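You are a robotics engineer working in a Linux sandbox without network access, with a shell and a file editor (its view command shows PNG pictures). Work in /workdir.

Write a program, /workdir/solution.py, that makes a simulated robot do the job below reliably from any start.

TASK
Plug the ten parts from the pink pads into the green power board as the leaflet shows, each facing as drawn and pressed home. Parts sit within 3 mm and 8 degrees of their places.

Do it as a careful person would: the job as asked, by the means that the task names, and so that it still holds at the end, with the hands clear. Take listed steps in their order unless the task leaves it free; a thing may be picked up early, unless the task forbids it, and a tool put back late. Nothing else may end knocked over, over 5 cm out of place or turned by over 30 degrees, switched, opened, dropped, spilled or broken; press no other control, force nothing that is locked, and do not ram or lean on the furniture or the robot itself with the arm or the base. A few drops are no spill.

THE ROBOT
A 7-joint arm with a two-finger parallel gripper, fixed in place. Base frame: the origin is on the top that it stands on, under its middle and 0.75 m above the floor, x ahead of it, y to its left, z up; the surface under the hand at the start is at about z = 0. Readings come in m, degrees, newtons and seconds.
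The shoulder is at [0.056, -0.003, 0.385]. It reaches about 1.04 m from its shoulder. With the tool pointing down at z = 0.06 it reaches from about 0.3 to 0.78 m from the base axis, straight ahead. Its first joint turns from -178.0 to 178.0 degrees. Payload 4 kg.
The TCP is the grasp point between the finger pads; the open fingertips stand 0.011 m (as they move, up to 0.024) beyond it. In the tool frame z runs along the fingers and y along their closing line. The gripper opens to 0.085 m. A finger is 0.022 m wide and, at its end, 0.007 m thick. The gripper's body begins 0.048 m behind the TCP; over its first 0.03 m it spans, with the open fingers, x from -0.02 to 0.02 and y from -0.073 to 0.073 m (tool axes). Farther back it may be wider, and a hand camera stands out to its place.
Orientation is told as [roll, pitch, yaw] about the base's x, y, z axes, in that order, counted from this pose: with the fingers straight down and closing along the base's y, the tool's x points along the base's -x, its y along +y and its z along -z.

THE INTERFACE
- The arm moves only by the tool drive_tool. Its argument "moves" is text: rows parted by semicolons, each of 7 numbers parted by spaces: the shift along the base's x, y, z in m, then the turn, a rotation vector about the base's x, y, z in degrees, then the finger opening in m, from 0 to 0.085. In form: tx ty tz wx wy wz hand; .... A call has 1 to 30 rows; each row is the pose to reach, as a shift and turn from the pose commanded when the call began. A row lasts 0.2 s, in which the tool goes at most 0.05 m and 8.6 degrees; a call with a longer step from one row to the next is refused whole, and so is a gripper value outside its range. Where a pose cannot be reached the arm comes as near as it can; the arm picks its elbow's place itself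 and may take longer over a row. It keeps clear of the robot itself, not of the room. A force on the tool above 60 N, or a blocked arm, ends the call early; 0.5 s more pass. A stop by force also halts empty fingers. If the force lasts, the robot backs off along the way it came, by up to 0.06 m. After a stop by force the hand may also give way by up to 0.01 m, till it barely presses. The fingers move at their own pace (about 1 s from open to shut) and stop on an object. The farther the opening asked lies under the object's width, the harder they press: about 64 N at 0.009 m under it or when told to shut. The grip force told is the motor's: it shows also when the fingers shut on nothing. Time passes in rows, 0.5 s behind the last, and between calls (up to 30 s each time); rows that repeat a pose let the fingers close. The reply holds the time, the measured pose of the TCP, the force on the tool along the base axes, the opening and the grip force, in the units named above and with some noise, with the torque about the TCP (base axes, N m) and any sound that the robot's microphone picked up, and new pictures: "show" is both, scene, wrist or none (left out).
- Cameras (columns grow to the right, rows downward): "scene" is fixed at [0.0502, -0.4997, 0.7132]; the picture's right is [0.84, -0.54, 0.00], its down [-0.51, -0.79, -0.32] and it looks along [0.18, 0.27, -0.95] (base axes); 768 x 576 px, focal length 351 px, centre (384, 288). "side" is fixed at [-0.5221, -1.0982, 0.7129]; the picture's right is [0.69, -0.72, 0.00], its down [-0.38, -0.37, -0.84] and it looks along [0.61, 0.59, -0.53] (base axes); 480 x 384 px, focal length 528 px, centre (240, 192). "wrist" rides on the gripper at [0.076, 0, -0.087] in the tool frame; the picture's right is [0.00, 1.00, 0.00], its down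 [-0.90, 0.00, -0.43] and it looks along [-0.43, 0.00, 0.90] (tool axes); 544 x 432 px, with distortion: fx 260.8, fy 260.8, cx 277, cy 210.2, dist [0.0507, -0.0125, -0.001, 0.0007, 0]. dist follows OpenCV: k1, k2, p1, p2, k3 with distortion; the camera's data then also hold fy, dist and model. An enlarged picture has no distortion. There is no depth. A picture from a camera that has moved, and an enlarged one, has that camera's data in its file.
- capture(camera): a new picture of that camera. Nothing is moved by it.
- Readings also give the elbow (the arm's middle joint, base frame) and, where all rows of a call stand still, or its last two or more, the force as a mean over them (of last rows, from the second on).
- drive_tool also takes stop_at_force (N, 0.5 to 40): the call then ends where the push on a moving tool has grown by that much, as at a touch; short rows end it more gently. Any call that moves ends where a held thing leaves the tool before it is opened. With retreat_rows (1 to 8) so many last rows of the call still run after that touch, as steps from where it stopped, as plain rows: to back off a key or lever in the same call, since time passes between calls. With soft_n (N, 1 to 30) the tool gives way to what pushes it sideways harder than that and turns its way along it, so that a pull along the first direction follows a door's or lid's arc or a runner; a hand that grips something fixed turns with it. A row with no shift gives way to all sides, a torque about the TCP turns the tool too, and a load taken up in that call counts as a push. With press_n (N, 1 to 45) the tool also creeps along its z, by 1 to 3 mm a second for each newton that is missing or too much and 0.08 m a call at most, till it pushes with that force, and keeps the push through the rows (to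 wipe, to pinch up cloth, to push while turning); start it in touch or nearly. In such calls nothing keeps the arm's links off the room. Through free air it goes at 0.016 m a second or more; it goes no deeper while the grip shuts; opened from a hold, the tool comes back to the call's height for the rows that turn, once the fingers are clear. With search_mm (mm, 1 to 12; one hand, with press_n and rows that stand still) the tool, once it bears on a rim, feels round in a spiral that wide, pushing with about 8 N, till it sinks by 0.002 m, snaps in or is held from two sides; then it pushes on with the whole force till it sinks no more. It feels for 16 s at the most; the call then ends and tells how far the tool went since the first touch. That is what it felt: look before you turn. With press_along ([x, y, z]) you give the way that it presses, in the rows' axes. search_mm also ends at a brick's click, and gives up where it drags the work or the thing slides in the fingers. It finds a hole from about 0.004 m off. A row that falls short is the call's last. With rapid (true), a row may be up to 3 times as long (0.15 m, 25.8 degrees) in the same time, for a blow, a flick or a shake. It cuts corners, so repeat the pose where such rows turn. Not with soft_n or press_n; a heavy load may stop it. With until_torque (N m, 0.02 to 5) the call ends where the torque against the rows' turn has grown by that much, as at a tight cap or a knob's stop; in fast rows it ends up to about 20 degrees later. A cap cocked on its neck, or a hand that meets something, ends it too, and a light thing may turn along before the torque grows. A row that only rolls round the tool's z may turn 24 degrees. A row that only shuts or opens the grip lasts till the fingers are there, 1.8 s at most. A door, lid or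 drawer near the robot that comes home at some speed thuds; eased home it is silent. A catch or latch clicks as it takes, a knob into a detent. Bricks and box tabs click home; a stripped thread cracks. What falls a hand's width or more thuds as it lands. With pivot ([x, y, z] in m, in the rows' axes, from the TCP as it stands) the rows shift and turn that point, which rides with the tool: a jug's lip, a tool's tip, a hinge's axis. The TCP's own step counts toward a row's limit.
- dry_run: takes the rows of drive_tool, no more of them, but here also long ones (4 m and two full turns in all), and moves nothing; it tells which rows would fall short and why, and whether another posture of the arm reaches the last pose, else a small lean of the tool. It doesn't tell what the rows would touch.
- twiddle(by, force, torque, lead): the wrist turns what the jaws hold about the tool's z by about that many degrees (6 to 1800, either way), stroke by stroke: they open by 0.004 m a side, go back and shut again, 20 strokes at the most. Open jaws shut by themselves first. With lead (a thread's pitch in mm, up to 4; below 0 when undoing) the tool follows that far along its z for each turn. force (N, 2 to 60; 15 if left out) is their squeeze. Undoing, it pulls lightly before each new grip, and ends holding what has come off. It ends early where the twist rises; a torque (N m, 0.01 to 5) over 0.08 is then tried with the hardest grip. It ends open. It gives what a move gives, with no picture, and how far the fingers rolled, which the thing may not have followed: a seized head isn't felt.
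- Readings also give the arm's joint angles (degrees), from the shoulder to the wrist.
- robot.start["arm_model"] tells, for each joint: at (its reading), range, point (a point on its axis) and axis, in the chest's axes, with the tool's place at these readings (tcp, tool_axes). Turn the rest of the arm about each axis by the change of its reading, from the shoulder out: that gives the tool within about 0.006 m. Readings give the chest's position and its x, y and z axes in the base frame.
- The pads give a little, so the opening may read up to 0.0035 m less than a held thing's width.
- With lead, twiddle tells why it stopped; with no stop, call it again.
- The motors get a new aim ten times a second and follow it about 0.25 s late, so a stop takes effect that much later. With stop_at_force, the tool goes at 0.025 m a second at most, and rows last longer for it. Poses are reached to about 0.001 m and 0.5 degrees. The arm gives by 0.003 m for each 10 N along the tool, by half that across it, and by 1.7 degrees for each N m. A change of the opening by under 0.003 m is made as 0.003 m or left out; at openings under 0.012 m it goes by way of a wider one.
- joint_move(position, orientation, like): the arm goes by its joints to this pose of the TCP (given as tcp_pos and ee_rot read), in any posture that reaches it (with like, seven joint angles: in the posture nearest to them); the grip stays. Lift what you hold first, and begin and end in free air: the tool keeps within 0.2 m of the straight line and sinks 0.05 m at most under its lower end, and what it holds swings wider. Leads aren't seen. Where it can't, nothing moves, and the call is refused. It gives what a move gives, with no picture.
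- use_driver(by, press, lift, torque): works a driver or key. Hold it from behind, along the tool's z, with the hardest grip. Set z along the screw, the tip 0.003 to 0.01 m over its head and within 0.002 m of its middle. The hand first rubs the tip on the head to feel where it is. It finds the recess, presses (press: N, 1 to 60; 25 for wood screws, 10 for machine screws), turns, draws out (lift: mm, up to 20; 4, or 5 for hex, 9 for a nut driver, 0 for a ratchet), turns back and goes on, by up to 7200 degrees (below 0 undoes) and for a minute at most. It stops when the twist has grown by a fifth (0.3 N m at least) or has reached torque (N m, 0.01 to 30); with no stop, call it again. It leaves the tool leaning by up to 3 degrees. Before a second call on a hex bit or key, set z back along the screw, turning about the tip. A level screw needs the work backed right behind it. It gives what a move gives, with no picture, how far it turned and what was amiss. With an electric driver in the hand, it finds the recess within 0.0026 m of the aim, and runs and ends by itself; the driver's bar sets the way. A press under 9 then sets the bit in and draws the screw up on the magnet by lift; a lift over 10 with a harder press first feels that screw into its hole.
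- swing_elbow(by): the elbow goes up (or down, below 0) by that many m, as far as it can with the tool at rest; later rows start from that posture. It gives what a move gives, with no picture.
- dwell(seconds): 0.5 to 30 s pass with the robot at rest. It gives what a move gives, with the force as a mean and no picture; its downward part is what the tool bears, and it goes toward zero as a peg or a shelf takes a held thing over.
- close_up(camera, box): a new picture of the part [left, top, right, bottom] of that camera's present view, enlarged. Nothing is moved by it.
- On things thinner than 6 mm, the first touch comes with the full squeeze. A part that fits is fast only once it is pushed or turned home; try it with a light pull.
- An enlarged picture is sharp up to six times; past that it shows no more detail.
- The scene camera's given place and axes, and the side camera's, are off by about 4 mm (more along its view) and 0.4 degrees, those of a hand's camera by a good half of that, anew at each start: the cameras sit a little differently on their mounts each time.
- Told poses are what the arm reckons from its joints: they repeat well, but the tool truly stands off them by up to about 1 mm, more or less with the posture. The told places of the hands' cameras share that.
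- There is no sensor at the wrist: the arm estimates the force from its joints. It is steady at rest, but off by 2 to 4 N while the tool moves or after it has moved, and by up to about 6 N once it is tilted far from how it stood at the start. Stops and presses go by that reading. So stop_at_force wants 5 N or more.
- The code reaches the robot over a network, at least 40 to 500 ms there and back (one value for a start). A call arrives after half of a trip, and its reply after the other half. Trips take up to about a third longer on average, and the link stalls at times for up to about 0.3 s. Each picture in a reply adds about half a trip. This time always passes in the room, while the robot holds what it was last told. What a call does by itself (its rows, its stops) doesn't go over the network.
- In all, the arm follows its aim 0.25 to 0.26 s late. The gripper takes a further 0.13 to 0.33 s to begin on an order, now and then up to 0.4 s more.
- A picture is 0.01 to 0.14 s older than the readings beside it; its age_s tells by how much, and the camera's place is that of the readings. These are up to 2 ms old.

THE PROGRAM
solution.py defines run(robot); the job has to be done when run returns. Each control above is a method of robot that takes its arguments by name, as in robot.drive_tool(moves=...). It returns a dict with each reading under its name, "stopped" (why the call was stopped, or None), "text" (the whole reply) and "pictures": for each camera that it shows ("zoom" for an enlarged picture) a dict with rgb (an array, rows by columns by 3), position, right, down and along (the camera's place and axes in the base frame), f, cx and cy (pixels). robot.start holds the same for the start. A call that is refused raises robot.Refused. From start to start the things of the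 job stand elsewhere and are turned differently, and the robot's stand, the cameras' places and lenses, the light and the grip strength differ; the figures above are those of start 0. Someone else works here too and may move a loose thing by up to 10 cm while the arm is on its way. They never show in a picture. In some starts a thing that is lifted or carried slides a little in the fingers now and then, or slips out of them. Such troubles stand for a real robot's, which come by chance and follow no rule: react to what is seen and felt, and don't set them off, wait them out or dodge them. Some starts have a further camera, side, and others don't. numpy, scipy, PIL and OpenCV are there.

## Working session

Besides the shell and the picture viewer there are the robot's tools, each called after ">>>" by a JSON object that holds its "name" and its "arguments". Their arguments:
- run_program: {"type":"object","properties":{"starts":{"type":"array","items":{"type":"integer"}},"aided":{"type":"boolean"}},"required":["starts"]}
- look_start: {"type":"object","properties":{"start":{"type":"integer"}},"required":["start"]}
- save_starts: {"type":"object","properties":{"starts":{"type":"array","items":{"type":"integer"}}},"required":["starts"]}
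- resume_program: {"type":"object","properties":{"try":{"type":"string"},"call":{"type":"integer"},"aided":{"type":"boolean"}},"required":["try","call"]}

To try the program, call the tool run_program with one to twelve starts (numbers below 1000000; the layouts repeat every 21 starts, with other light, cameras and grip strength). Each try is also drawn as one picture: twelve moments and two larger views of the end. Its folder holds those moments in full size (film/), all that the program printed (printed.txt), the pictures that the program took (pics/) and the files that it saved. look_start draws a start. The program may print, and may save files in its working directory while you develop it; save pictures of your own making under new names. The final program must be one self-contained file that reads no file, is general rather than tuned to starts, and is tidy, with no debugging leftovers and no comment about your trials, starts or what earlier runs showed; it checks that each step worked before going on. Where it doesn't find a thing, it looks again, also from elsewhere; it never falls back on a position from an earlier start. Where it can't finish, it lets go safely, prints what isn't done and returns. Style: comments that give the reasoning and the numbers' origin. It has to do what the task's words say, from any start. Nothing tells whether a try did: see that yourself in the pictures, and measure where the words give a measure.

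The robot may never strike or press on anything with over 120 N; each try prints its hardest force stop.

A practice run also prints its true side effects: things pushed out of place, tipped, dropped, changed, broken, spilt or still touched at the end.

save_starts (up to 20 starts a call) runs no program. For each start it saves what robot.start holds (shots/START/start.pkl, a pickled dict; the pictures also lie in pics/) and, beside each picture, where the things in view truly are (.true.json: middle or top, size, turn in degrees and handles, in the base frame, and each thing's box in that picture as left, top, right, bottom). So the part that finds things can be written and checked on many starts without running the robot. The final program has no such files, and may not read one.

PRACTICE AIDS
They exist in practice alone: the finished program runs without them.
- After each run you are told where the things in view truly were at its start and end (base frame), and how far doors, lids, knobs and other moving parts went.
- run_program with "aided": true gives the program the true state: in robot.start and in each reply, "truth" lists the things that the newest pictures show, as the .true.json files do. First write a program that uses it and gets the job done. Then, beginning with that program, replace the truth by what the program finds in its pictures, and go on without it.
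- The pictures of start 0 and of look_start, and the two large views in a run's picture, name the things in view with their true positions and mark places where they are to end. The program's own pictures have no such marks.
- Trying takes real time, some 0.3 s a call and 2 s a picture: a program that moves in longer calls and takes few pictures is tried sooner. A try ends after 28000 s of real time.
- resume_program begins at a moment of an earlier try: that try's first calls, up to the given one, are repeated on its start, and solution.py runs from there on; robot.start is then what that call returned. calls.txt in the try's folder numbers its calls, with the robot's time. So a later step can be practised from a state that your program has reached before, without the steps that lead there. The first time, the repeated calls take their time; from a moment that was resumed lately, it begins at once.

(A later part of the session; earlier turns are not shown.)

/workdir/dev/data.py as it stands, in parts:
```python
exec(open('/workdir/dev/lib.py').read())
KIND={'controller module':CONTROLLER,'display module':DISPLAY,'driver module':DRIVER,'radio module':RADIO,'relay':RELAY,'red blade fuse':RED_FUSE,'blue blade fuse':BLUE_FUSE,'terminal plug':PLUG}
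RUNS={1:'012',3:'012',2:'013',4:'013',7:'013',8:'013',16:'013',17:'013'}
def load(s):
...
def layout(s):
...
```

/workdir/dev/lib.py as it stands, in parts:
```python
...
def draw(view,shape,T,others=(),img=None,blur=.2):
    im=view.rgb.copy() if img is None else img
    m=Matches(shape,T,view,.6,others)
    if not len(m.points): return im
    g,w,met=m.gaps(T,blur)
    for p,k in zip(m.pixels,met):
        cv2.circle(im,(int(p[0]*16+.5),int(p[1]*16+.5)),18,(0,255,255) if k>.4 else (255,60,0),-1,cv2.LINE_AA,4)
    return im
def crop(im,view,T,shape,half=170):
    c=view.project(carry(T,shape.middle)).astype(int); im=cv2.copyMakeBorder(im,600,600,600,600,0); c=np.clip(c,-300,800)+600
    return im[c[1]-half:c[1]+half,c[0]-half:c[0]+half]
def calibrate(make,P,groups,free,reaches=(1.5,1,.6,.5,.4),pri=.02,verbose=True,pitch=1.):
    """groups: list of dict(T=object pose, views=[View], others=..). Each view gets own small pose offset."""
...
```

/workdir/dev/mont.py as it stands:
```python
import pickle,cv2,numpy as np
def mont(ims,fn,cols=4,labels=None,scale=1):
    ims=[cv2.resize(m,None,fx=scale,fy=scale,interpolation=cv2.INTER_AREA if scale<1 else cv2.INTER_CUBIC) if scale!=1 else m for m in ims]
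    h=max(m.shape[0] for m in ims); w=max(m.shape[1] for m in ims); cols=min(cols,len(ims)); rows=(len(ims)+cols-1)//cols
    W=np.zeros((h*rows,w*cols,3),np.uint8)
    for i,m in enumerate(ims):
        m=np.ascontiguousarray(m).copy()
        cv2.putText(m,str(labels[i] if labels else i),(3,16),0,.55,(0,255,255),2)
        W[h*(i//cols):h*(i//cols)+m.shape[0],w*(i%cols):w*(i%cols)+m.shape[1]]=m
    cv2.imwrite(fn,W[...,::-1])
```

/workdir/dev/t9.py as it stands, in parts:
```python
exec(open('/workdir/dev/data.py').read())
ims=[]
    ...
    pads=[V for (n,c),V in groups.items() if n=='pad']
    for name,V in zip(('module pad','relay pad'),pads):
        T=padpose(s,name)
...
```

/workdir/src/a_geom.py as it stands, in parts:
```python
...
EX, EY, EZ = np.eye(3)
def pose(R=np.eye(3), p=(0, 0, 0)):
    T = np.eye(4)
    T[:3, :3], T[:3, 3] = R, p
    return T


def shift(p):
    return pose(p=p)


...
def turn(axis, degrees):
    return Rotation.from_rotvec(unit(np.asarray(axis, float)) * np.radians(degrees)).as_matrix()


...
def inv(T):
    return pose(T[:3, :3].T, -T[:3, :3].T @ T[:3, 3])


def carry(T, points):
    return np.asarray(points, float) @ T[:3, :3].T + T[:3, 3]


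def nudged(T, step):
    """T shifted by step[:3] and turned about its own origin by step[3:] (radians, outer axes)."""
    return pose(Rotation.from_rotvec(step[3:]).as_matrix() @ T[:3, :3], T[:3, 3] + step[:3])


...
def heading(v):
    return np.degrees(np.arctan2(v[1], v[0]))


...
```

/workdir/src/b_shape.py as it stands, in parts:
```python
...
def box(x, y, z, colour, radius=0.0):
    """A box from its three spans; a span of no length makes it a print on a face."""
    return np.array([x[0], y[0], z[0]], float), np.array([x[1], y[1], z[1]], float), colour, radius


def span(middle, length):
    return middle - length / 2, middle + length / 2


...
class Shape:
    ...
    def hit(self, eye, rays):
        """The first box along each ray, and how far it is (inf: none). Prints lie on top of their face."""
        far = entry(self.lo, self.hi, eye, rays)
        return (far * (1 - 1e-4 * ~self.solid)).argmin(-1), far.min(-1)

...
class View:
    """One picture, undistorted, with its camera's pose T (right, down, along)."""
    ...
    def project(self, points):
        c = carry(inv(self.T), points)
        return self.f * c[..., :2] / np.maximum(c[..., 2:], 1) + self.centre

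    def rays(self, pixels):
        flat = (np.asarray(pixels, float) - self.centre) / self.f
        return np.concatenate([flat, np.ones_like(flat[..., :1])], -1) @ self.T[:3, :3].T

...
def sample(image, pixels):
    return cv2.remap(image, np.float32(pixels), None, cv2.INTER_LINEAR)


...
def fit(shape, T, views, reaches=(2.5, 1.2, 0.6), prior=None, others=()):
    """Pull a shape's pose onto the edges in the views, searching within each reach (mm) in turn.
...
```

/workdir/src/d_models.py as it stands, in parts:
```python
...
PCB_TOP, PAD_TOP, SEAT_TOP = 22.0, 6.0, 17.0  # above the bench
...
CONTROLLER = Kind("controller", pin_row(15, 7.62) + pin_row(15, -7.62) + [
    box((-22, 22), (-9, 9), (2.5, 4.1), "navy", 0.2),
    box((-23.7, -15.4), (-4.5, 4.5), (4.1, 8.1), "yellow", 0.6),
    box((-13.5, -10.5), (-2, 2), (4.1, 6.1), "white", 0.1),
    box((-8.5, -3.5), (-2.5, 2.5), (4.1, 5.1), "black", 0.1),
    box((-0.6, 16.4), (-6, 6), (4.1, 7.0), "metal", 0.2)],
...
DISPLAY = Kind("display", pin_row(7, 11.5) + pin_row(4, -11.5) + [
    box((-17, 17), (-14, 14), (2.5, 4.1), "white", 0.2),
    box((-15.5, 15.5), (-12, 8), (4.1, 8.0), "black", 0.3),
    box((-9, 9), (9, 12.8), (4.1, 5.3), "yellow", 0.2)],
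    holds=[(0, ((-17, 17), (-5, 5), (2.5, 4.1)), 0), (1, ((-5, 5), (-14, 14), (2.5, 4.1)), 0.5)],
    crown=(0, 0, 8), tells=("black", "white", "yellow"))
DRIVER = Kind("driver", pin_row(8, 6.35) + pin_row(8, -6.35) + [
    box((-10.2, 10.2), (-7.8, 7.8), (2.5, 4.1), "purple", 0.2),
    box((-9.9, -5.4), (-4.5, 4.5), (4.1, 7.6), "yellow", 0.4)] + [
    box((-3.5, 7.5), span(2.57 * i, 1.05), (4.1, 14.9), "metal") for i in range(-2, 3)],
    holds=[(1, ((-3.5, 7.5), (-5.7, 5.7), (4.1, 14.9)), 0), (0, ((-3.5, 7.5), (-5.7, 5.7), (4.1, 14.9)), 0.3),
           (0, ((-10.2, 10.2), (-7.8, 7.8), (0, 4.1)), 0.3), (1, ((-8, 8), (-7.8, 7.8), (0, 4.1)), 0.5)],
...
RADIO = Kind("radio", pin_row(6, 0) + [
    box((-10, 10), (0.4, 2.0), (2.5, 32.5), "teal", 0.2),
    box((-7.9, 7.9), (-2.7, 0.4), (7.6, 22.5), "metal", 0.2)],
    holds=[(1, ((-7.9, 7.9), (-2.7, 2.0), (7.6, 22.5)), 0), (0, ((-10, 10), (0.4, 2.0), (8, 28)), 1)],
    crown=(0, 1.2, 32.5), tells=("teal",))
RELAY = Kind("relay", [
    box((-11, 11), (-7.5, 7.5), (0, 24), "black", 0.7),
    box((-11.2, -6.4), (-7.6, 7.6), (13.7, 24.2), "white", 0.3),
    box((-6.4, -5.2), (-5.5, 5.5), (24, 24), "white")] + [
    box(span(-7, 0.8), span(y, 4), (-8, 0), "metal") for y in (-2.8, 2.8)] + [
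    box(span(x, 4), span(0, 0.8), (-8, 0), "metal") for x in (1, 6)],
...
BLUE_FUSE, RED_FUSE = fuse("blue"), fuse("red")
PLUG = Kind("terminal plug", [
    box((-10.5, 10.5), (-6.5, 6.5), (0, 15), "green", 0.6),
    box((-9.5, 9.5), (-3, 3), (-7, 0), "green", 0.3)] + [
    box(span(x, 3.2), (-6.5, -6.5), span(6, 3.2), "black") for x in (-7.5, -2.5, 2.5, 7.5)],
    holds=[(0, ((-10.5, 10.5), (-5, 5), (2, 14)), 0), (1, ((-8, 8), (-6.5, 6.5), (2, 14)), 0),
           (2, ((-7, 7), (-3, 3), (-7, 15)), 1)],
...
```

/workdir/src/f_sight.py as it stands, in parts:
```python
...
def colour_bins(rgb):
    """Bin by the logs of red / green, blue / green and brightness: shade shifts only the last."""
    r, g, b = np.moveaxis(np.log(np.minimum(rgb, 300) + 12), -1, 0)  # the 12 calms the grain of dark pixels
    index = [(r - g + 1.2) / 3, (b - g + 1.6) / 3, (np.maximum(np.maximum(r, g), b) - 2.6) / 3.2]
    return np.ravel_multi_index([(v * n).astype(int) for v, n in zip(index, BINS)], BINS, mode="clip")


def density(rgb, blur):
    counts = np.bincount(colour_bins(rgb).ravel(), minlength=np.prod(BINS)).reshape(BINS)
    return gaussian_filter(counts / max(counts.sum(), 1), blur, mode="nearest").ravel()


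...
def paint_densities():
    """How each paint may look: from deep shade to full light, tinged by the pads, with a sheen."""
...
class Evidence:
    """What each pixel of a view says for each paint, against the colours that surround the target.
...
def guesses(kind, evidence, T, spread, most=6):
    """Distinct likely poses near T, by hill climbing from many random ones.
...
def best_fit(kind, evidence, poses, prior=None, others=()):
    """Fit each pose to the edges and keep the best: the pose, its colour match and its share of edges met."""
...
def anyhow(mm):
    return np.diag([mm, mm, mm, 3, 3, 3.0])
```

View /workdir/pics/m1.png

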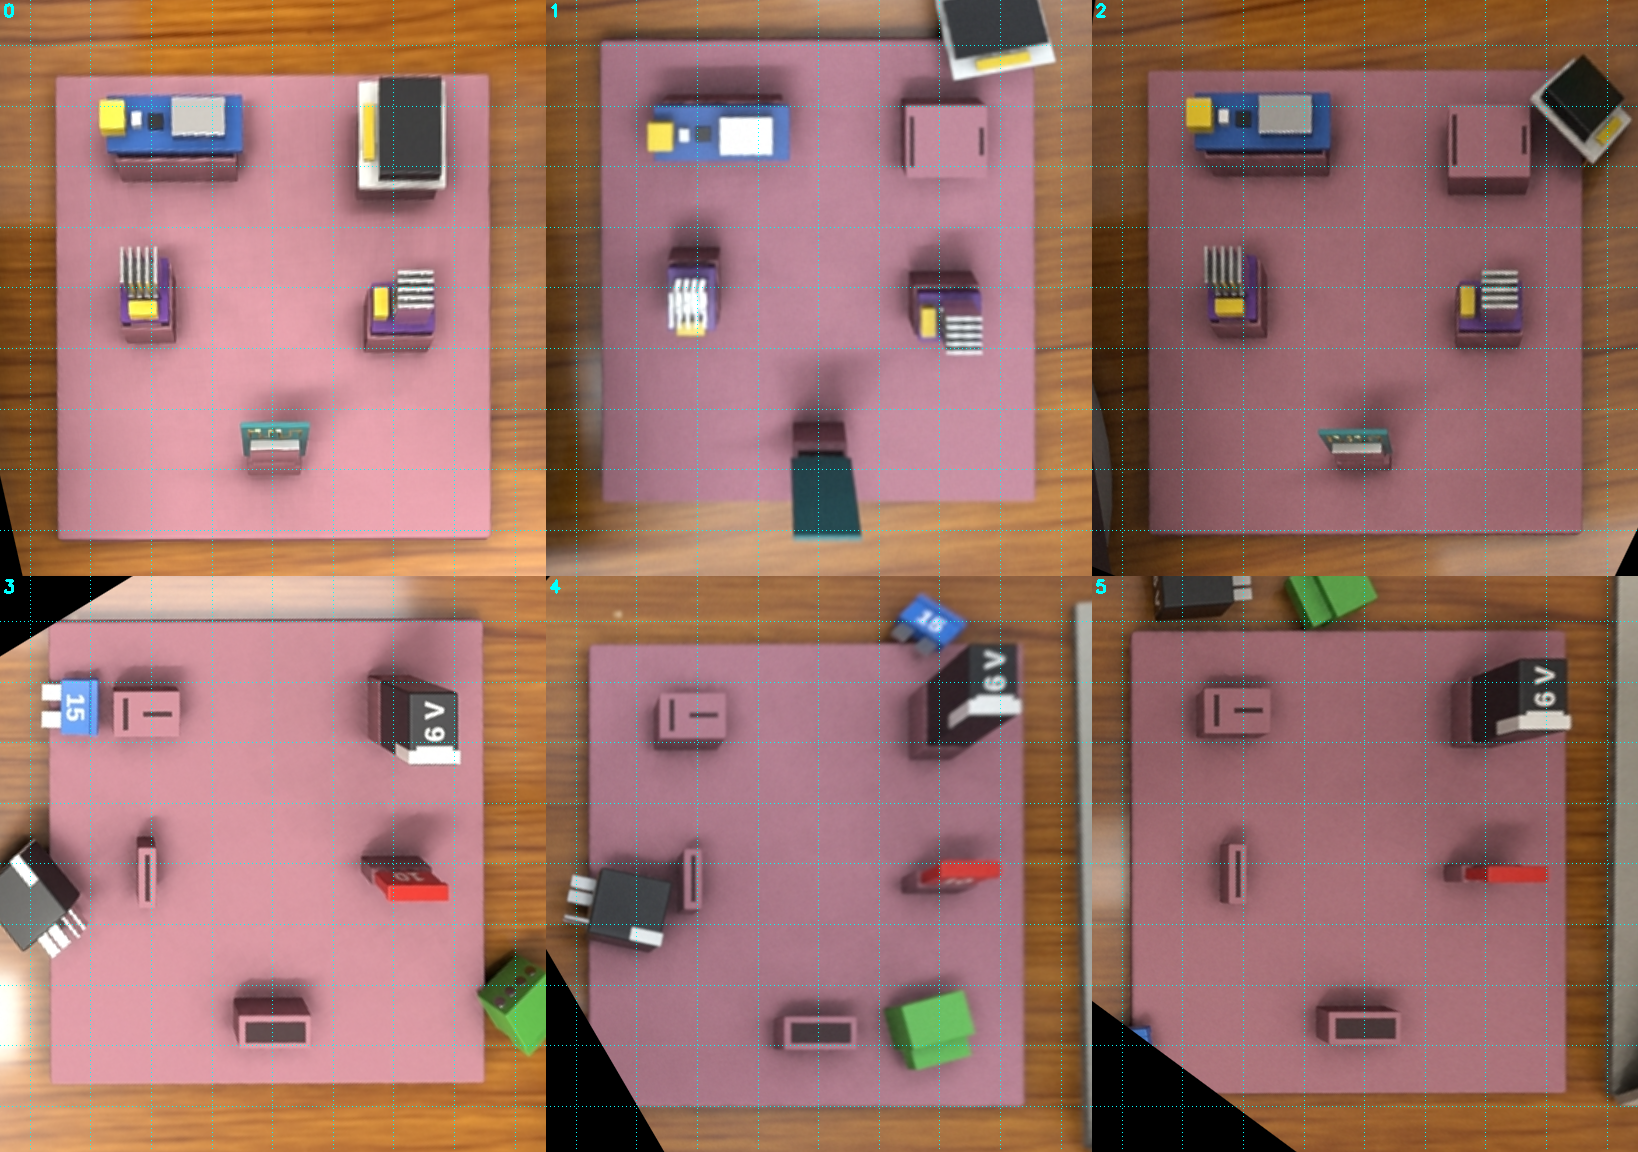

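```bash
cd /workdir && cat > dev/cals.py <<'E'
exec(open('/workdir/dev/data.py').read())
SE={'module pad':[('con',CONTROLLER,-33,52,0),('dis',DISPLAY,41.5,47.5,90),('dri',DRIVER,-42,-2,90),('dri',DRIVER,42,-8.5,0),('rad',RADIO,0,-57,0)],
'relay pad':[('rel',RELAY,-42,50,0),('rel',RELAY,42,50,90),('fus',BLUE_FUSE,-42,-4,90),('fus',RED_FUSE,42,-4,0),('plu',PLUG,0,-56,0)]}
P0=dict(conl=42.7,conw=19.8,disl=22.4,disw=27.6,dril=24.9,driw=17.3,radl=19.8,radw=5.5,rell=22,relw=14.5,fusl=20.5,fusw=6,plul=24,pluw=10.5,top=17,W=150,H=160,t=6)
def maker(name):
    def make(P):
        b=[box(span(0,P['W']),span(0,P['H']),(0,P['t']),'pink',.3)]
        for i,(k,_,x,y,a) in enumerate(SE[name]):
            l,w=P[k+'l'],P[k+'w']
            if a: l,w=w,l
            b.append(box(span(P['x%d'%i],l),span(P['y%d'%i],w),(P['t'],P['top']),'pink',.2))
        return b
    return make
D={s:load(s) for s in RUNS}; ims=[]; PADS={}
for name in SE:
    P=dict(P0); G=[]
    for i,e in enumerate(SE[name]): P['x%d'%i],P['y%d'%i]=e[2:4]
    S=Shape(maker(name)(P),1.5)
    for s,(groups,tr,bal,B,o) in D.items():
        ref=[x for x in layout(s) if x['name']==('controller module' if name[0]=='m' else 'red blade fuse')][0]
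        T=pose(turn(EZ,ref['yaw']),np.r_[np.array(ref['centre'][:2])*1e3,0])@shift((33.8,-52,0) if name[0]=='m' else (-42,4,0))
        wide=[V for (n,c),V in groups.items() if n=='pad'][name[0]=='r']
        oth=[]
        for k,kind,x,y,a in SE[name]:
            Tp=T@pose(turn(EZ,a),(x,y,17))
            if any(np.linalg.norm(np.array(t['centre'][:2])*1e3-Tp[:2,3])<4 and t['tilt']<6 and t['name'] in KIND for t in layout(s)): oth.append((kind.shape,inv(T)@Tp))
        T,sh,_=fit(S,T,wide,(4,2.5,1.2),others=[(a,T@b) for a,b in oth]); 
        near=[v for (n,c),V in groups.items() if n in KIND and np.linalg.norm(c[:2]-T[:2,3])<150 for v in V]
        oth=[(a,T@b) for a,b in oth]
        G.append(dict(T=T,views=wide+near,others=lambda v,oth=oth:oth,s=s))
    free=sorted({e[0]+d for e in SE[name] for d in 'lw'})+['top','t']+[a+str(i) for i in range(5) for a in 'xy']
    P=calibrate(maker(name),P,G,free,(2,1.5,1,.7,.6),pitch=1.5); S=Shape(maker(name)(P),1.5)
    print([round(g['T'][2,3],1) for g in G])
    for g in G: PADS[g['s'],name]=g['T']
    g=G[2]
    for v,d in list(zip(g['views'],g['d']))[2::2][:5]: ims.append(draw(v,S,nudged(g['T'],d),g['others'](v)))
pickle.dump(PADS,open('/workdir/dev/pads.pkl','wb'))
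mont(ims,'pics/m1.png',5,None,.6)
E
python dev/cals.py
```

```text
conl=40.82(6) conw=18.28(1) disl=24.00(2) disw=27.13(2) dril=21.93(1) driw=16.85(1) radl=18.18(3) radw=3.91(2) top=11.10(3) t=0.24(2) x0=-32.35(3) y0=52.13(1) x1=42.14(1) y1=48.18(1) x2=-41.97(1) y2=-2.03(1) x3=42.22(1) y3=-7.93(1) x4=0.02(2) y4=-56.48(1)
[np.float64(6.0), np.float64(4.5), np.float64(4.8), np.float64(5.2), np.float64(5.2), np.float64(5.2), np.float64(5.4), np.float64(4.8)]
fusl=20.00(2) fusw=5.81(1) plul=24.07(2) pluw=10.92(1) rell=21.89(1) relw=15.01(1) top=11.21(3) t=0.27(3) x0=-42.03(1) y0=50.33(1) x1=42.45(1) y1=50.35(1) x2=-42.03(1) y2=-3.89(2) x3=42.23(1) y3=-3.94(1) x4=0.06(1) y4=-55.09(1)
[np.float64(4.9), np.float64(4.9), np.float64(4.9), np.float64(5.1), np.float64(4.7), np.float64(5.1), np.float64(5.1), np.float64(4.5)]
```

```bash
cd /workdir && python - <<'E'
import re
s=open('src/d_models.py').read()
s+='''

class Pad:
    """A pink pad. Each seat is a block that holds one part upright: its kind, place and turn."""

    SEAT_SIZES = {CONTROLLER: (41, 18.5), DISPLAY: (24, 27.1), DRIVER: (22, 16.9), RADIO: (18.2, 4.2),
                  RELAY: (22, 15), BLUE_FUSE: (20, 5.8), RED_FUSE: (20, 5.8), PLUG: (24, 10.9)}

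    def __init__(self, *seats):
        self.seats = [(kind, pose(turn(EZ, yaw), (x, y, SEAT_TOP))) for kind, x, y, yaw in seats]
        boxes = [box(span(0, 150), span(0, 160), (0, PAD_TOP), "pink", 0.3)]
        for kind, T in self.seats:
            w, h = np.abs(T[:2, :2]) @ self.SEAT_SIZES[kind]
            boxes.append(box(span(T[0, 3], w), span(T[1, 3], h), (PAD_TOP, SEAT_TOP), "pink", 0.2))
        self.shape = Shape(boxes, pitch=1.5)


PADS = [Pad((CONTROLLER, -32.4, 52.1, 0), (DISPLAY, 42.1, 48.1, 90), (DRIVER, -42, -2, 90),
            (DRIVER, 42.2, -8, 0), (RADIO, 0, -56.5, 0)),
        Pad((RELAY, -42.2, 50.3, 0), (RELAY, 42.2, 50.3, 90), (BLUE_FUSE, -42.1, -3.9, 90),
            (RED_FUSE, 42.1, -3.9, 0), (PLUG, 0, -55.1, 0))]
'''
open('src/d_models.py','w').write(s)
E
cat > dev/t10.py <<'E'
# reference poses of all parts in the collected data
exec(open('/workdir/dev/data.py').read())
PP=pickle.load(open('/workdir/dev/pads.pkl','rb')); REF={}; ims=[]; lab=[]
Q=Rotation.create_group('O').as_matrix()
for s in RUNS:
    groups,tr,bal,B,o=load(s)
    pads=[(P,pose(turn(EZ,heading(PP[s,n][:3,0])),np.r_[PP[s,n][:2,3],-.5])) for P,n in zip(PADS,('module pad','relay pad'))]
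    oth=[(P.shape,T) for P,T in pads]
    for (n,c),V in groups.items():
        if n not in KIND: continue
        k=KIND[n]; c=np.array(c); x=[x for x in tr if x['name']==n and np.allclose(np.array(x['centre'])*1e3,c)][0]
        if x['tilt']<6:
            R=turn(EZ,x['yaw']); T,sh,_=fit(k.shape,pose(R,c-R@k.shape.middle),V,(1.5,1,.6),prior=(pose(R,c-R@k.shape.middle),np.diag([1,1,1,3e3,3e3,3e3])),others=oth)
        else:
            ev=[Evidence(v,bal,c,k.radius+3) for v in V]
            g=guesses(k,ev,shift(c-k.shape.middle),anyhow(3)); T0=best_fit(k,ev,g)[0]
            m=(k.shape.lo[0]+k.shape.hi[0])/2 if k in(RELAY,PLUG) else k.shape.middle
            C=[]
            for q in Q:
                T=T0@shift(m)@pose(q)@shift(-m)
                if abs(np.degrees(np.arccos(T[2,2]))-x['tilt'])>20 or np.linalg.norm(carry(T,k.shape.middle)-c)>4: continue
                if k not in(BLUE_FUSE,) and abs(T[2,0])<.9 and abs((heading(T[:3,0])-x['yaw']+180)%360-180)>25: continue
                C.append(fit(k.shape,T,V,(2.5,1.5,1,.6),others=oth)[:2])
            T,sh=max(C,key=lambda a:a[1]) if C else (T0,0)
            if k is not BLUE_FUSE:
                for v in V: ims.append(crop(draw(v,k.shape,T,oth),v,T,k.shape,170)); lab.append('%d %.2f'%(s,sh))
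        REF[s,n,tuple(c)]=T
pickle.dump(REF,open('/workdir/dev/ref.pkl','wb'))
mont(ims[:40],'pics/m1.png',10,lab,.55); print(len(ims))
E
python dev/t10.py
```

```text
40
```

View /workdir/pics/m1.png

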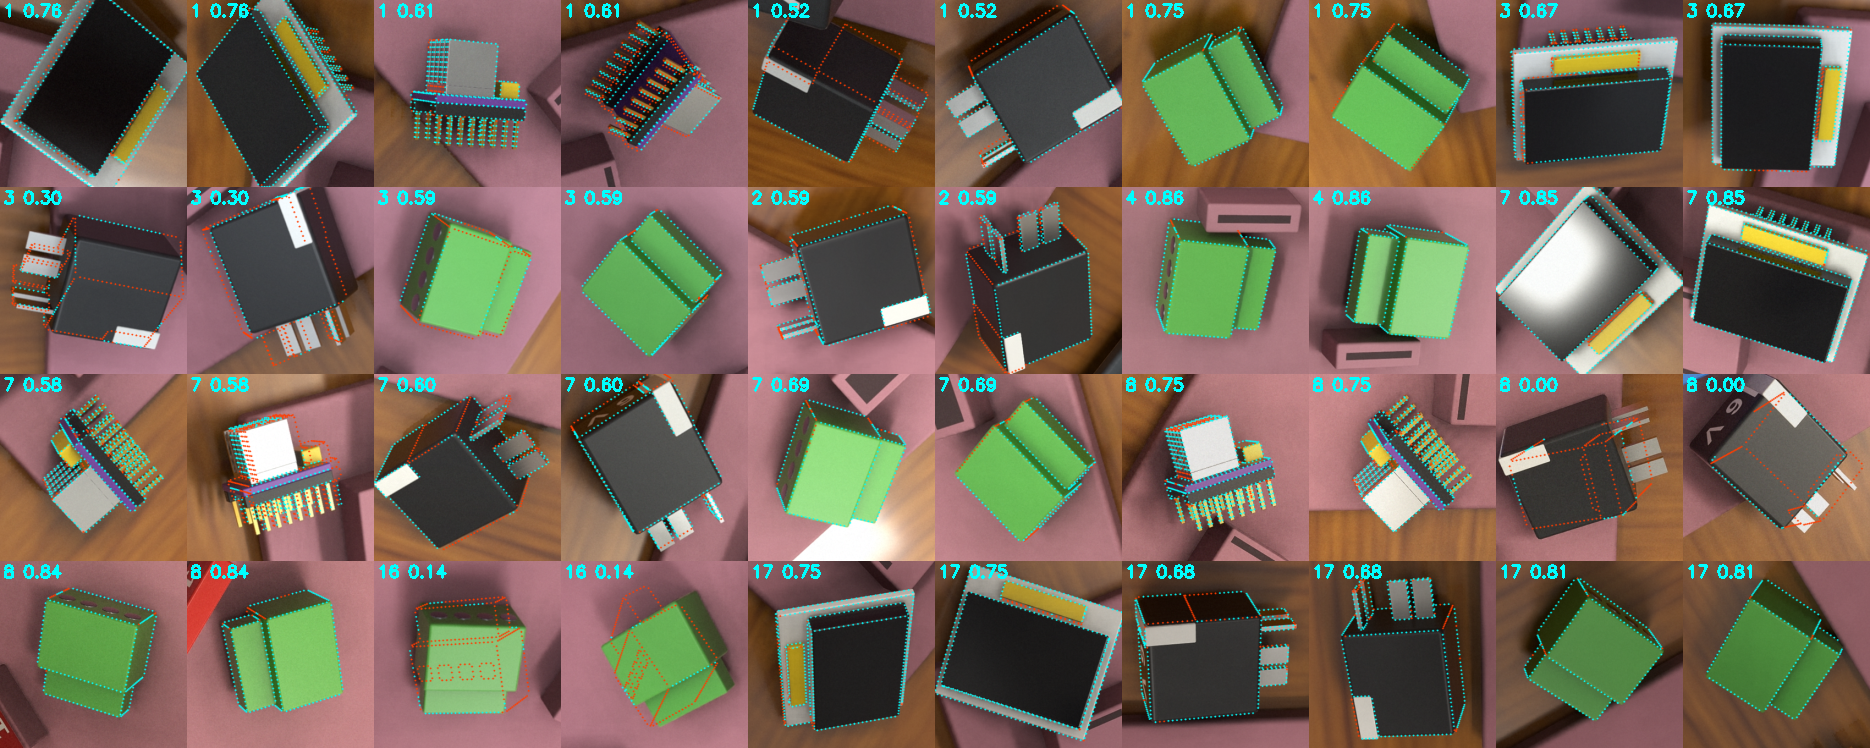

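```bash
cd /workdir && cat > dev/t11.py <<'E'
exec(open('/workdir/dev/data.py').read())
PP=pickle.load(open('/workdir/dev/pads.pkl','rb')); REF=pickle.load(open('/workdir/dev/ref.pkl','rb'))
PX={}
for s in RUNS:
    groups,tr,bal,B,o=load(s)
    pads=[(P.shape,pose(turn(EZ,heading(PP[s,n][:3,0])),np.r_[PP[s,n][:2,3],-.5])) for P,n in zip(PADS,('module pad','relay pad'))]
    for (n,c),V in groups.items():
        if n not in KIND: continue
        k=KIND[n]; T=REF[s,n,c]
        if T[2,2]<.9 and (s,n) in ((3,'relay'),(8,'relay'),(16,'terminal plug')): continue
        for v in V:
            pix=np.dstack(np.meshgrid(np.arange(0,v.size[0],2.),np.arange(0,v.size[1],2.))); rays=v.rays(pix); eye=v.T[:3,3]
            first,far=k.shape.hit(carry(inv(T),eye),rays@T[:3,:3]); ok=np.isfinite(far)
            for sh,Tp in pads: ok&=~(sh.hit(carry(inv(Tp),eye),rays@Tp[:3,:3])[1]<far)
            rgb=v.rgb[::2,::2]*bal
            for p in set(b[2] for b in k.shape.boxes):
                m=ok&np.isin(first,[i for i,b in enumerate(k.shape.boxes) if b[2]==p]); m=cv2.erode(m.astype(np.uint8),np.ones((3,3)))>0
                PX.setdefault(p,[]).append(rgb[m])
            PX.setdefault('around',[]).append(rgb[~cv2.dilate(ok.astype(np.uint8),np.ones((9,9))).astype(bool)][::10])
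PX={p:np.concatenate(v) for p,v in PX.items()}; pickle.dump(PX,open('/tmp/px.pkl','wb'))
E
python dev/t11.py; cat > dev/t12.py <<'E'
exec(open('/workdir/dev/lib.py').read())
PX=pickle.load(open('/tmp/px.pkl','rb')); ims=[];lab=[]
D=paint_densities()
for p in list(PAINTS)+['around']:
    if p not in PX: continue
    d=density(PX[p],.3).reshape(BINS); m=D[list(PAINTS).index(p)].reshape(BINS) if p in PAINTS else d*0
    f=lambda a:np.uint8(np.clip((np.log10(a+1e-9)+4)/3,0,1)*255)
    def pic(d): return np.vstack([cv2.resize(f(d.sum(2)).T[::-1],(144,144),interpolation=0),cv2.resize(f(d.sum(1)).T[::-1],(144,64),interpolation=0),cv2.resize(f(d.sum(0)).T[::-1],(144,64),interpolation=0)])
    a,b=pic(d),pic(m); im=np.dstack([a,b,b]); im[:,-1]=128; im[144]=im[208]=128; ims.append(im); lab.append(p)
    X=PX[p]; L=X.max(1); print(p,len(X),[np.median(X[(L>=a)&(L<=b)],0).round().astype(int).tolist() for a,b in np.percentile(L,[(2,10),(20,30),(45,55),(70,80),(92,99)])])
    if p in PAINTS: print('    mean log density %.2f'%np.log(D[list(PAINTS).index(p)][colour_bins(X)]+1e-5).mean())
mont(ims,'pics/m1.png',12,lab)
E
python dev/t12.py
```

```text
black 384930 [[27, 26, 28], [35, 33, 36], [48, 46, 50], [66, 65, 70], [154, 147, 158]]
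    mean log density -5.97
white 91482 [[45, 34, 40], [115, 107, 111], [182, 180, 189], [214, 211, 224], [237, 238, 252]]
    mean log density -5.65
yellow 53295 [[96, 79, 33], [167, 140, 41], [199, 173, 51], [214, 188, 64], [238, 219, 75]]
    mean log density -7.05
navy 101729 [[40, 53, 92], [48, 77, 140], [54, 85, 156], [68, 99, 172], [123, 141, 199]]
    mean log density -6.90
purple 39423 [[42, 25, 56], [61, 39, 82], [78, 50, 108], [97, 62, 134], [127, 93, 166]]
    mean log density -6.93
teal 41905 [[30, 54, 61], [33, 57, 65], [48, 75, 81], [96, 98, 108], [159, 143, 157]]
    mean log density -8.31
blue 53552 [[48, 52, 93], [52, 95, 175], [59, 110, 198], [78, 125, 217], [169, 193, 256]]
    mean log density -6.47
red 49079 [[98, 27, 30], [125, 37, 40], [174, 59, 57], [205, 67, 66], [221, 65, 63]]
    mean log density -7.51
green 107219 [[57, 67, 39], [75, 133, 65], [96, 167, 87], [104, 184, 96], [138, 211, 133]]
    mean log density -7.10
gold 2481 [[50, 33, 37], [117, 75, 34], [147, 110, 46], [179, 140, 60], [201, 193, 133]]
    mean log density -8.33
metal 189804 [[55, 51, 55], [98, 70, 95], [131, 125, 131], [173, 172, 181], [240, 241, 265]]
    mean log density -6.70
around 718514 [[75, 49, 52], [125, 84, 94], [149, 102, 119], [166, 114, 133], [186, 129, 150]]
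```

View /workdir/pics/m1.png

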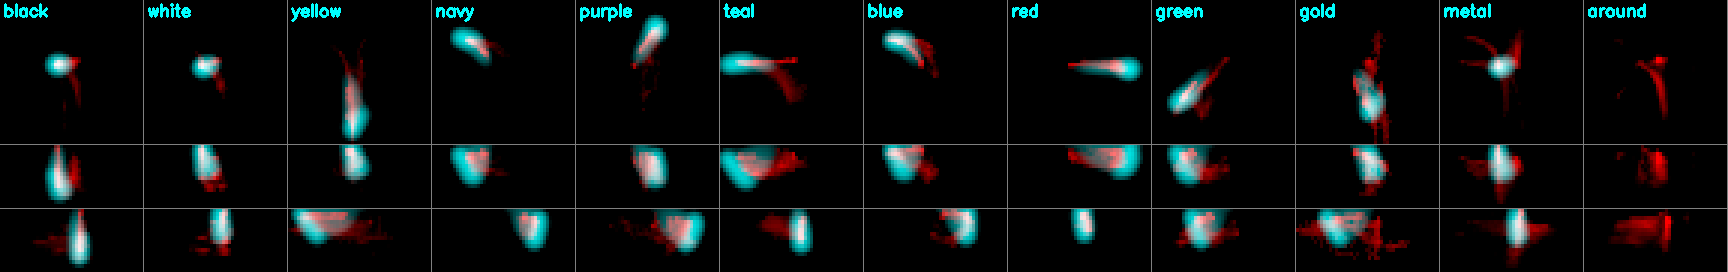

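```bash
cd /workdir && cat > dev/t13.py <<'E'
exec(open('/workdir/dev/lib.py').read())
from scipy.optimize import minimize
PX=pickle.load(open('/tmp/px.pkl','rb')); k=np.array([170,120,132])/np.array(PINK); PINK=(170,120,132); WOOD=(150,100,45)
HI={p:density(PX[p]*k,0) for p in PAINTS}
ch=np.random.default_rng(0); n=12000; U=ch.random((6,n,1))
lin=lambda c:(np.array(c,float)/255)**2.2
def dens(paint,h):
    lo,hi,g,glare,ex,bl=h
    bounce=np.where(U[0]<.7,lin(PINK),lin(WOOD))
    direct=U[1]**ex; light=(direct+(1-direct)*bounce*abs(lo)*2)*np.exp(np.log(.5)+U[2]*np.log(hi/.5))
    gloss=np.where(U[3]<.12,glare*U[4]**2,g*light*(.3+U[4]*1.4))
    return density(255*(lin(paint)*light+gloss)**(1/2.2),(bl,bl,.6))
def sc(p,paint,h): return (HI[p]*np.log(dens(np.abs(paint),np.abs(h))+2e-5)).sum()
P={p:np.array(c,float) for p,c in PAINTS.items()}; h=np.array([.5,1.5,.02,.5,1,.9])
for it in range(3):
    for p in P: P[p]=np.abs(minimize(lambda x:-sc(p,x,h),P[p],method='Nelder-Mead',options=dict(maxfev=80,initial_simplex=P[p]+np.vstack([np.zeros(3),15*np.eye(3)]))).x)
    f=lambda x:-sum(sc(p,P[p],np.r_[x,.9]) for p in P if p not in('gold','metal'))
    h=np.r_[np.abs(minimize(f,h[:5],method='Nelder-Mead',options=dict(maxfev=80,initial_simplex=h[:5]*(1+np.vstack([np.zeros(5),.4*np.eye(5)])))).x),.9]
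print(h.round(3).tolist()); 
for p in P: print(p,P[p].round(),round(sc(p,P[p],h),2))
X=PX['around']*k; L=np.log(X+12); w=X[(L[:,2]-L[:,1])<-.4]; print('wood',np.median(w,0))
E
python dev/t13.py
```

```text
[0.239, 1.575, 0.023, 0.471, 0.679, 0.9]
black [40. 41. 42.] -5.38
white [217. 225. 223.] -5.15
yellow [224. 204.  40.] -6.01
navy [ 53. 100. 179.] -4.71
purple [ 89.  52. 127.] -5.47
teal [ 30.  94. 100.] -6.2
blue [ 59. 131. 228.] -5.56
red [201.  53.  48.] -5.19
green [110. 209.  97.] -5.54
gold [208. 170.  57.] -7.2
metal [180. 186. 184.] -6.3
wood [130.3   84.09  42.36]
```

```bash
cd /workdir
cat > src/g_plane.py <<'E'
# ----------------------------------------------------------------------------
# Finding the big things roughly, by their hue against the wooden bench
# ----------------------------------------------------------------------------

def hues(view):
    """Two maps from 0 to 1: how pink each pixel is, and how far from the reddish hues of wood and pads."""
    r, g, b = np.moveaxis(np.log(cv2.GaussianBlur(view.rgb, (0, 0), 0.8) + np.float32(12)), -1, 0)
    # log(r / g) and log(b / g) are about 0.32 and 0.09 on the pads, 0.39 and -0.57 on the wood.
    pink = np.clip(np.min([r - g - 0.12, 0.7 - r + g, b - g + 0.2], axis=0) / 0.1, 0, 1)
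    return pink, np.clip((0.22 - r + g) / 0.15, 0, 1)


def level_grid(middle, half, step, z):
    ticks = np.arange(-half, half + 1, step, dtype=float)
    return np.dstack([*np.meshgrid(middle[0] + ticks, middle[1] + ticks), np.full((len(ticks),) * 2, z)])


def peaks(heat, apart, count):
    """Rows and columns of the highest points of a map, some cells apart."""
    heat, found = heat.copy(), []
    for _ in range(count):
        row, column = np.unravel_index(heat.argmax(), heat.shape)
        found.append((row, column))
        cv2.circle(heat, (int(column), int(row)), int(apart), -1.0, -1)
    return found


def rectangles(view, hue, size, z, middle=(0, 0), half=900, step=4, count=4):
    """Likely poses of a level rectangle that has the hue while its rim of 16 mm has not, with scores up to 1."""
    grid = level_grid(middle, half, step, z)
    seen = sample(hue, view.project(grid))
    offsets = level_grid((0, 0), step * int(np.hypot(*size) / 2 / step + 24 / step), step, 0)
    yaws, scores = np.arange(0, 180, step), []
    for yaw in yaws:
        beyond = (np.abs(offsets @ turn(EZ, yaw))[..., :2] - np.divide(size, 2)).max(2)
        inner, rim = (beyond < 0) & (beyond > -24), (beyond > 0) & (beyond < 16)
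        weights = (inner / inner.sum() + (beyond < 0) / (beyond < 0).sum()) / 2 - rim / rim.sum()
        scores.append(cv2.filter2D(seen, -1, np.float32(weights), borderType=cv2.BORDER_CONSTANT))
    best, way = np.max(scores, axis=0), np.argmax(scores, axis=0)
    return [(pose(turn(EZ, yaws[way[cell]]), grid[cell]), best[cell]) for cell in peaks(best, min(size) / step, count)]
E
cat > dev/t14.py <<'E'
exec(open('/workdir/dev/data.py').read())
def padc(s):
    out=[]
    for n,o in (('controller module',(33.3,-52,0)),('red blade fuse',(-42,4,0))):
        r=[x for x in layout(s) if x['name']==n]
        out.append(pose(turn(EZ,r[0]['yaw']),np.r_[np.array(r[0]['centre'][:2])*1e3,0])@shift(o) if r else np.eye(4))
    return out
if __name__=='__main__':
  for s in range(40):
    st=pickle.load(open(f'shots/{s}/start.pkl','rb')); v=View(st['pictures']['scene']); t=time.time()
    pink,grey=hues(v); P=rectangles(v,pink,(155,155),PAD_TOP,count=3); B=rectangles(v,grey,(212,134),PCB_TOP-4,count=3)
    b=[x for x in layout(s) if x['name']=='power board'][0]; bc=np.array(b['centre'][:2])*1e3
    print(s,'pads',' '.join('%.2f/%.0f'%(q,min(np.linalg.norm(T[:2,3]-U[:2,3]) for U in padc(s))) for T,q in P),' board',' '.join('%.2f/%.0f'%(q,np.linalg.norm(T[:2,3]-bc)) for T,q in B),'yaw %.0f'%((heading(B[0][0][:3,0])-b['yaw']+90)%180-90))
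E
python dev/t14.py
```

```text
0 pads 0.77/5 0.77/6 0.08/817  board 0.75/2 0.50/918 0.47/336 yaw 2
1 pads 0.84/4 0.78/0 0.14/582  board 0.88/5 0.54/379 0.52/1585 yaw 1
2 pads 0.83/7 0.80/13 0.20/268  board 0.75/10 0.51/1516 0.50/856 yaw 0
3 pads 0.79/6 0.74/9 0.31/812  board 0.74/7 0.55/406 0.53/1527 yaw -1
4 pads 0.84/5 0.79/2 0.09/184  board 0.69/6 0.65/395 0.52/454 yaw 1
5 pads 0.76/9 0.71/6 0.13/990  board 0.63/3 0.61/523 0.57/1224 yaw -1
6 pads 0.81/4 0.72/6 0.17/254  board 0.60/403 0.58/556 0.57/527 yaw -86
7 pads 0.79/4 0.75/4 0.15/644  board 0.88/9 0.61/391 0.52/1213 yaw 0
8 pads 0.81/7 0.76/6 0.10/897  board 0.72/6 0.61/565 0.60/1284 yaw 0
9 pads 0.77/3 0.73/7 0.23/921  board 0.90/6 0.53/369 0.52/480 yaw 0
10 pads 0.80/5 0.76/6 0.10/652  board 0.91/8 0.59/413 0.52/1453 yaw 0
11 pads 0.78/3 0.69/4 0.32/832  board 0.75/5 0.58/1248 0.56/370 yaw -2
12 pads 0.79/7 0.77/5 0.07/578  board 0.91/9 0.55/412 0.54/1227 yaw 2
13 pads 0.85/7 0.77/6 0.26/182  board 0.82/4 0.62/516 0.46/1522 yaw 2
14 pads 0.78/10 0.78/12 0.19/927  board 0.84/6 0.58/567 0.55/388 yaw 2
15 pads 0.84/9 0.70/8 0.13/305  board 0.60/10 0.59/1265 0.59/535 yaw -2
16 pads 0.81/8 0.69/13 0.15/183  board 0.65/15 0.64/373 0.57/1529 yaw -1
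17 pads 0.77/8 0.76/7 0.11/565  board 0.87/9 0.59/384 0.57/839 yaw 2
18 pads 0.79/11 0.66/2 0.12/586  board 0.60/13 0.56/534 0.52/1494 yaw 1
19 pads 0.77/5 0.77/8 0.19/820  board 0.68/553 0.56/339 0.55/7 yaw -3
20 pads 0.79/12 0.69/10 0.14/561  board 0.84/10 0.52/865 0.52/1469 yaw 1
21 pads 0.77/3 0.77/9 0.09/560  board 0.79/2 0.62/407 0.52/873 yaw 2
22 pads 0.81/16 0.68/17 0.25/836  board 0.73/21 0.57/366 0.51/920 yaw -3
23 pads 0.85/4 0.75/8 0.19/820  board 0.78/6 0.52/1516 0.51/397 yaw 0
24 pads 0.81/9 0.77/6 0.12/254  board 0.62/406 0.61/13 0.51/474 yaw -81
25 pads 0.84/7 0.77/7 0.13/209  board 0.79/12 0.52/1508 0.51/383 yaw 1
26 pads 0.79/7 0.62/2 0.16/154  board 0.89/6 0.47/337 0.45/534 yaw -1
27 pads 0.84/8 0.68/8 0.12/883  board 0.60/12 0.59/862 0.56/404 yaw -2
28 pads 0.81/5 0.75/9 0.07/543  board 0.87/9 0.50/379 0.50/1328 yaw 0
29 pads 0.81/2 0.80/8 0.21/822  board 0.79/9 0.71/559 0.57/925 yaw 0
30 pads 0.80/4 0.79/6 0.13/617  board 0.92/2 0.52/1462 0.49/1445 yaw 0
31 pads 0.75/8 0.71/3 0.32/920  board 0.94/6 0.54/389 0.51/491 yaw 0
32 pads 0.80/13 0.79/10 0.14/920  board 0.88/13 0.55/374 0.55/547 yaw -2
33 pads 0.73/2 0.67/2 0.14/188  board 0.75/417 0.52/1522 0.52/491 yaw 86
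34 pads 0.75/4 0.71/5 0.13/571  board 0.76/5 0.58/380 0.52/837 yaw 2
35 pads 0.84/6 0.78/5 0.19/813  board 0.80/10 0.58/552 0.52/1520 yaw 2
36 pads 0.81/5 0.77/4 0.13/562  board 0.84/6 0.59/406 0.52/849 yaw 2
37 pads 0.79/8 0.75/8 0.08/229  board 0.78/12 0.72/374 0.70/1441 yaw -1
38 pads 0.79/10 0.65/5 0.14/171  board 0.70/547 0.68/3 0.58/1262 yaw -2
39 pads 0.81/5 0.79/8 0.10/822  board 0.88/9 0.52/1494 0.52/1460 yaw 1
```

```bash
cd /workdir && python - <<'E'
exec(open('/workdir/dev/data.py').read())
ims=[]
for s in (6,33,19,24):
    st=pickle.load(open(f'shots/{s}/start.pkl','rb')); v=View(st['pictures']['scene']); pink,grey=hues(v)
    ims+= [v.rgb,np.uint8(np.dstack([pink,grey,grey])*255)]
mont(ims[::2]+ims[1::2],'pics/m1.png',4,None,.55)
E
```

```text
(no output)
```

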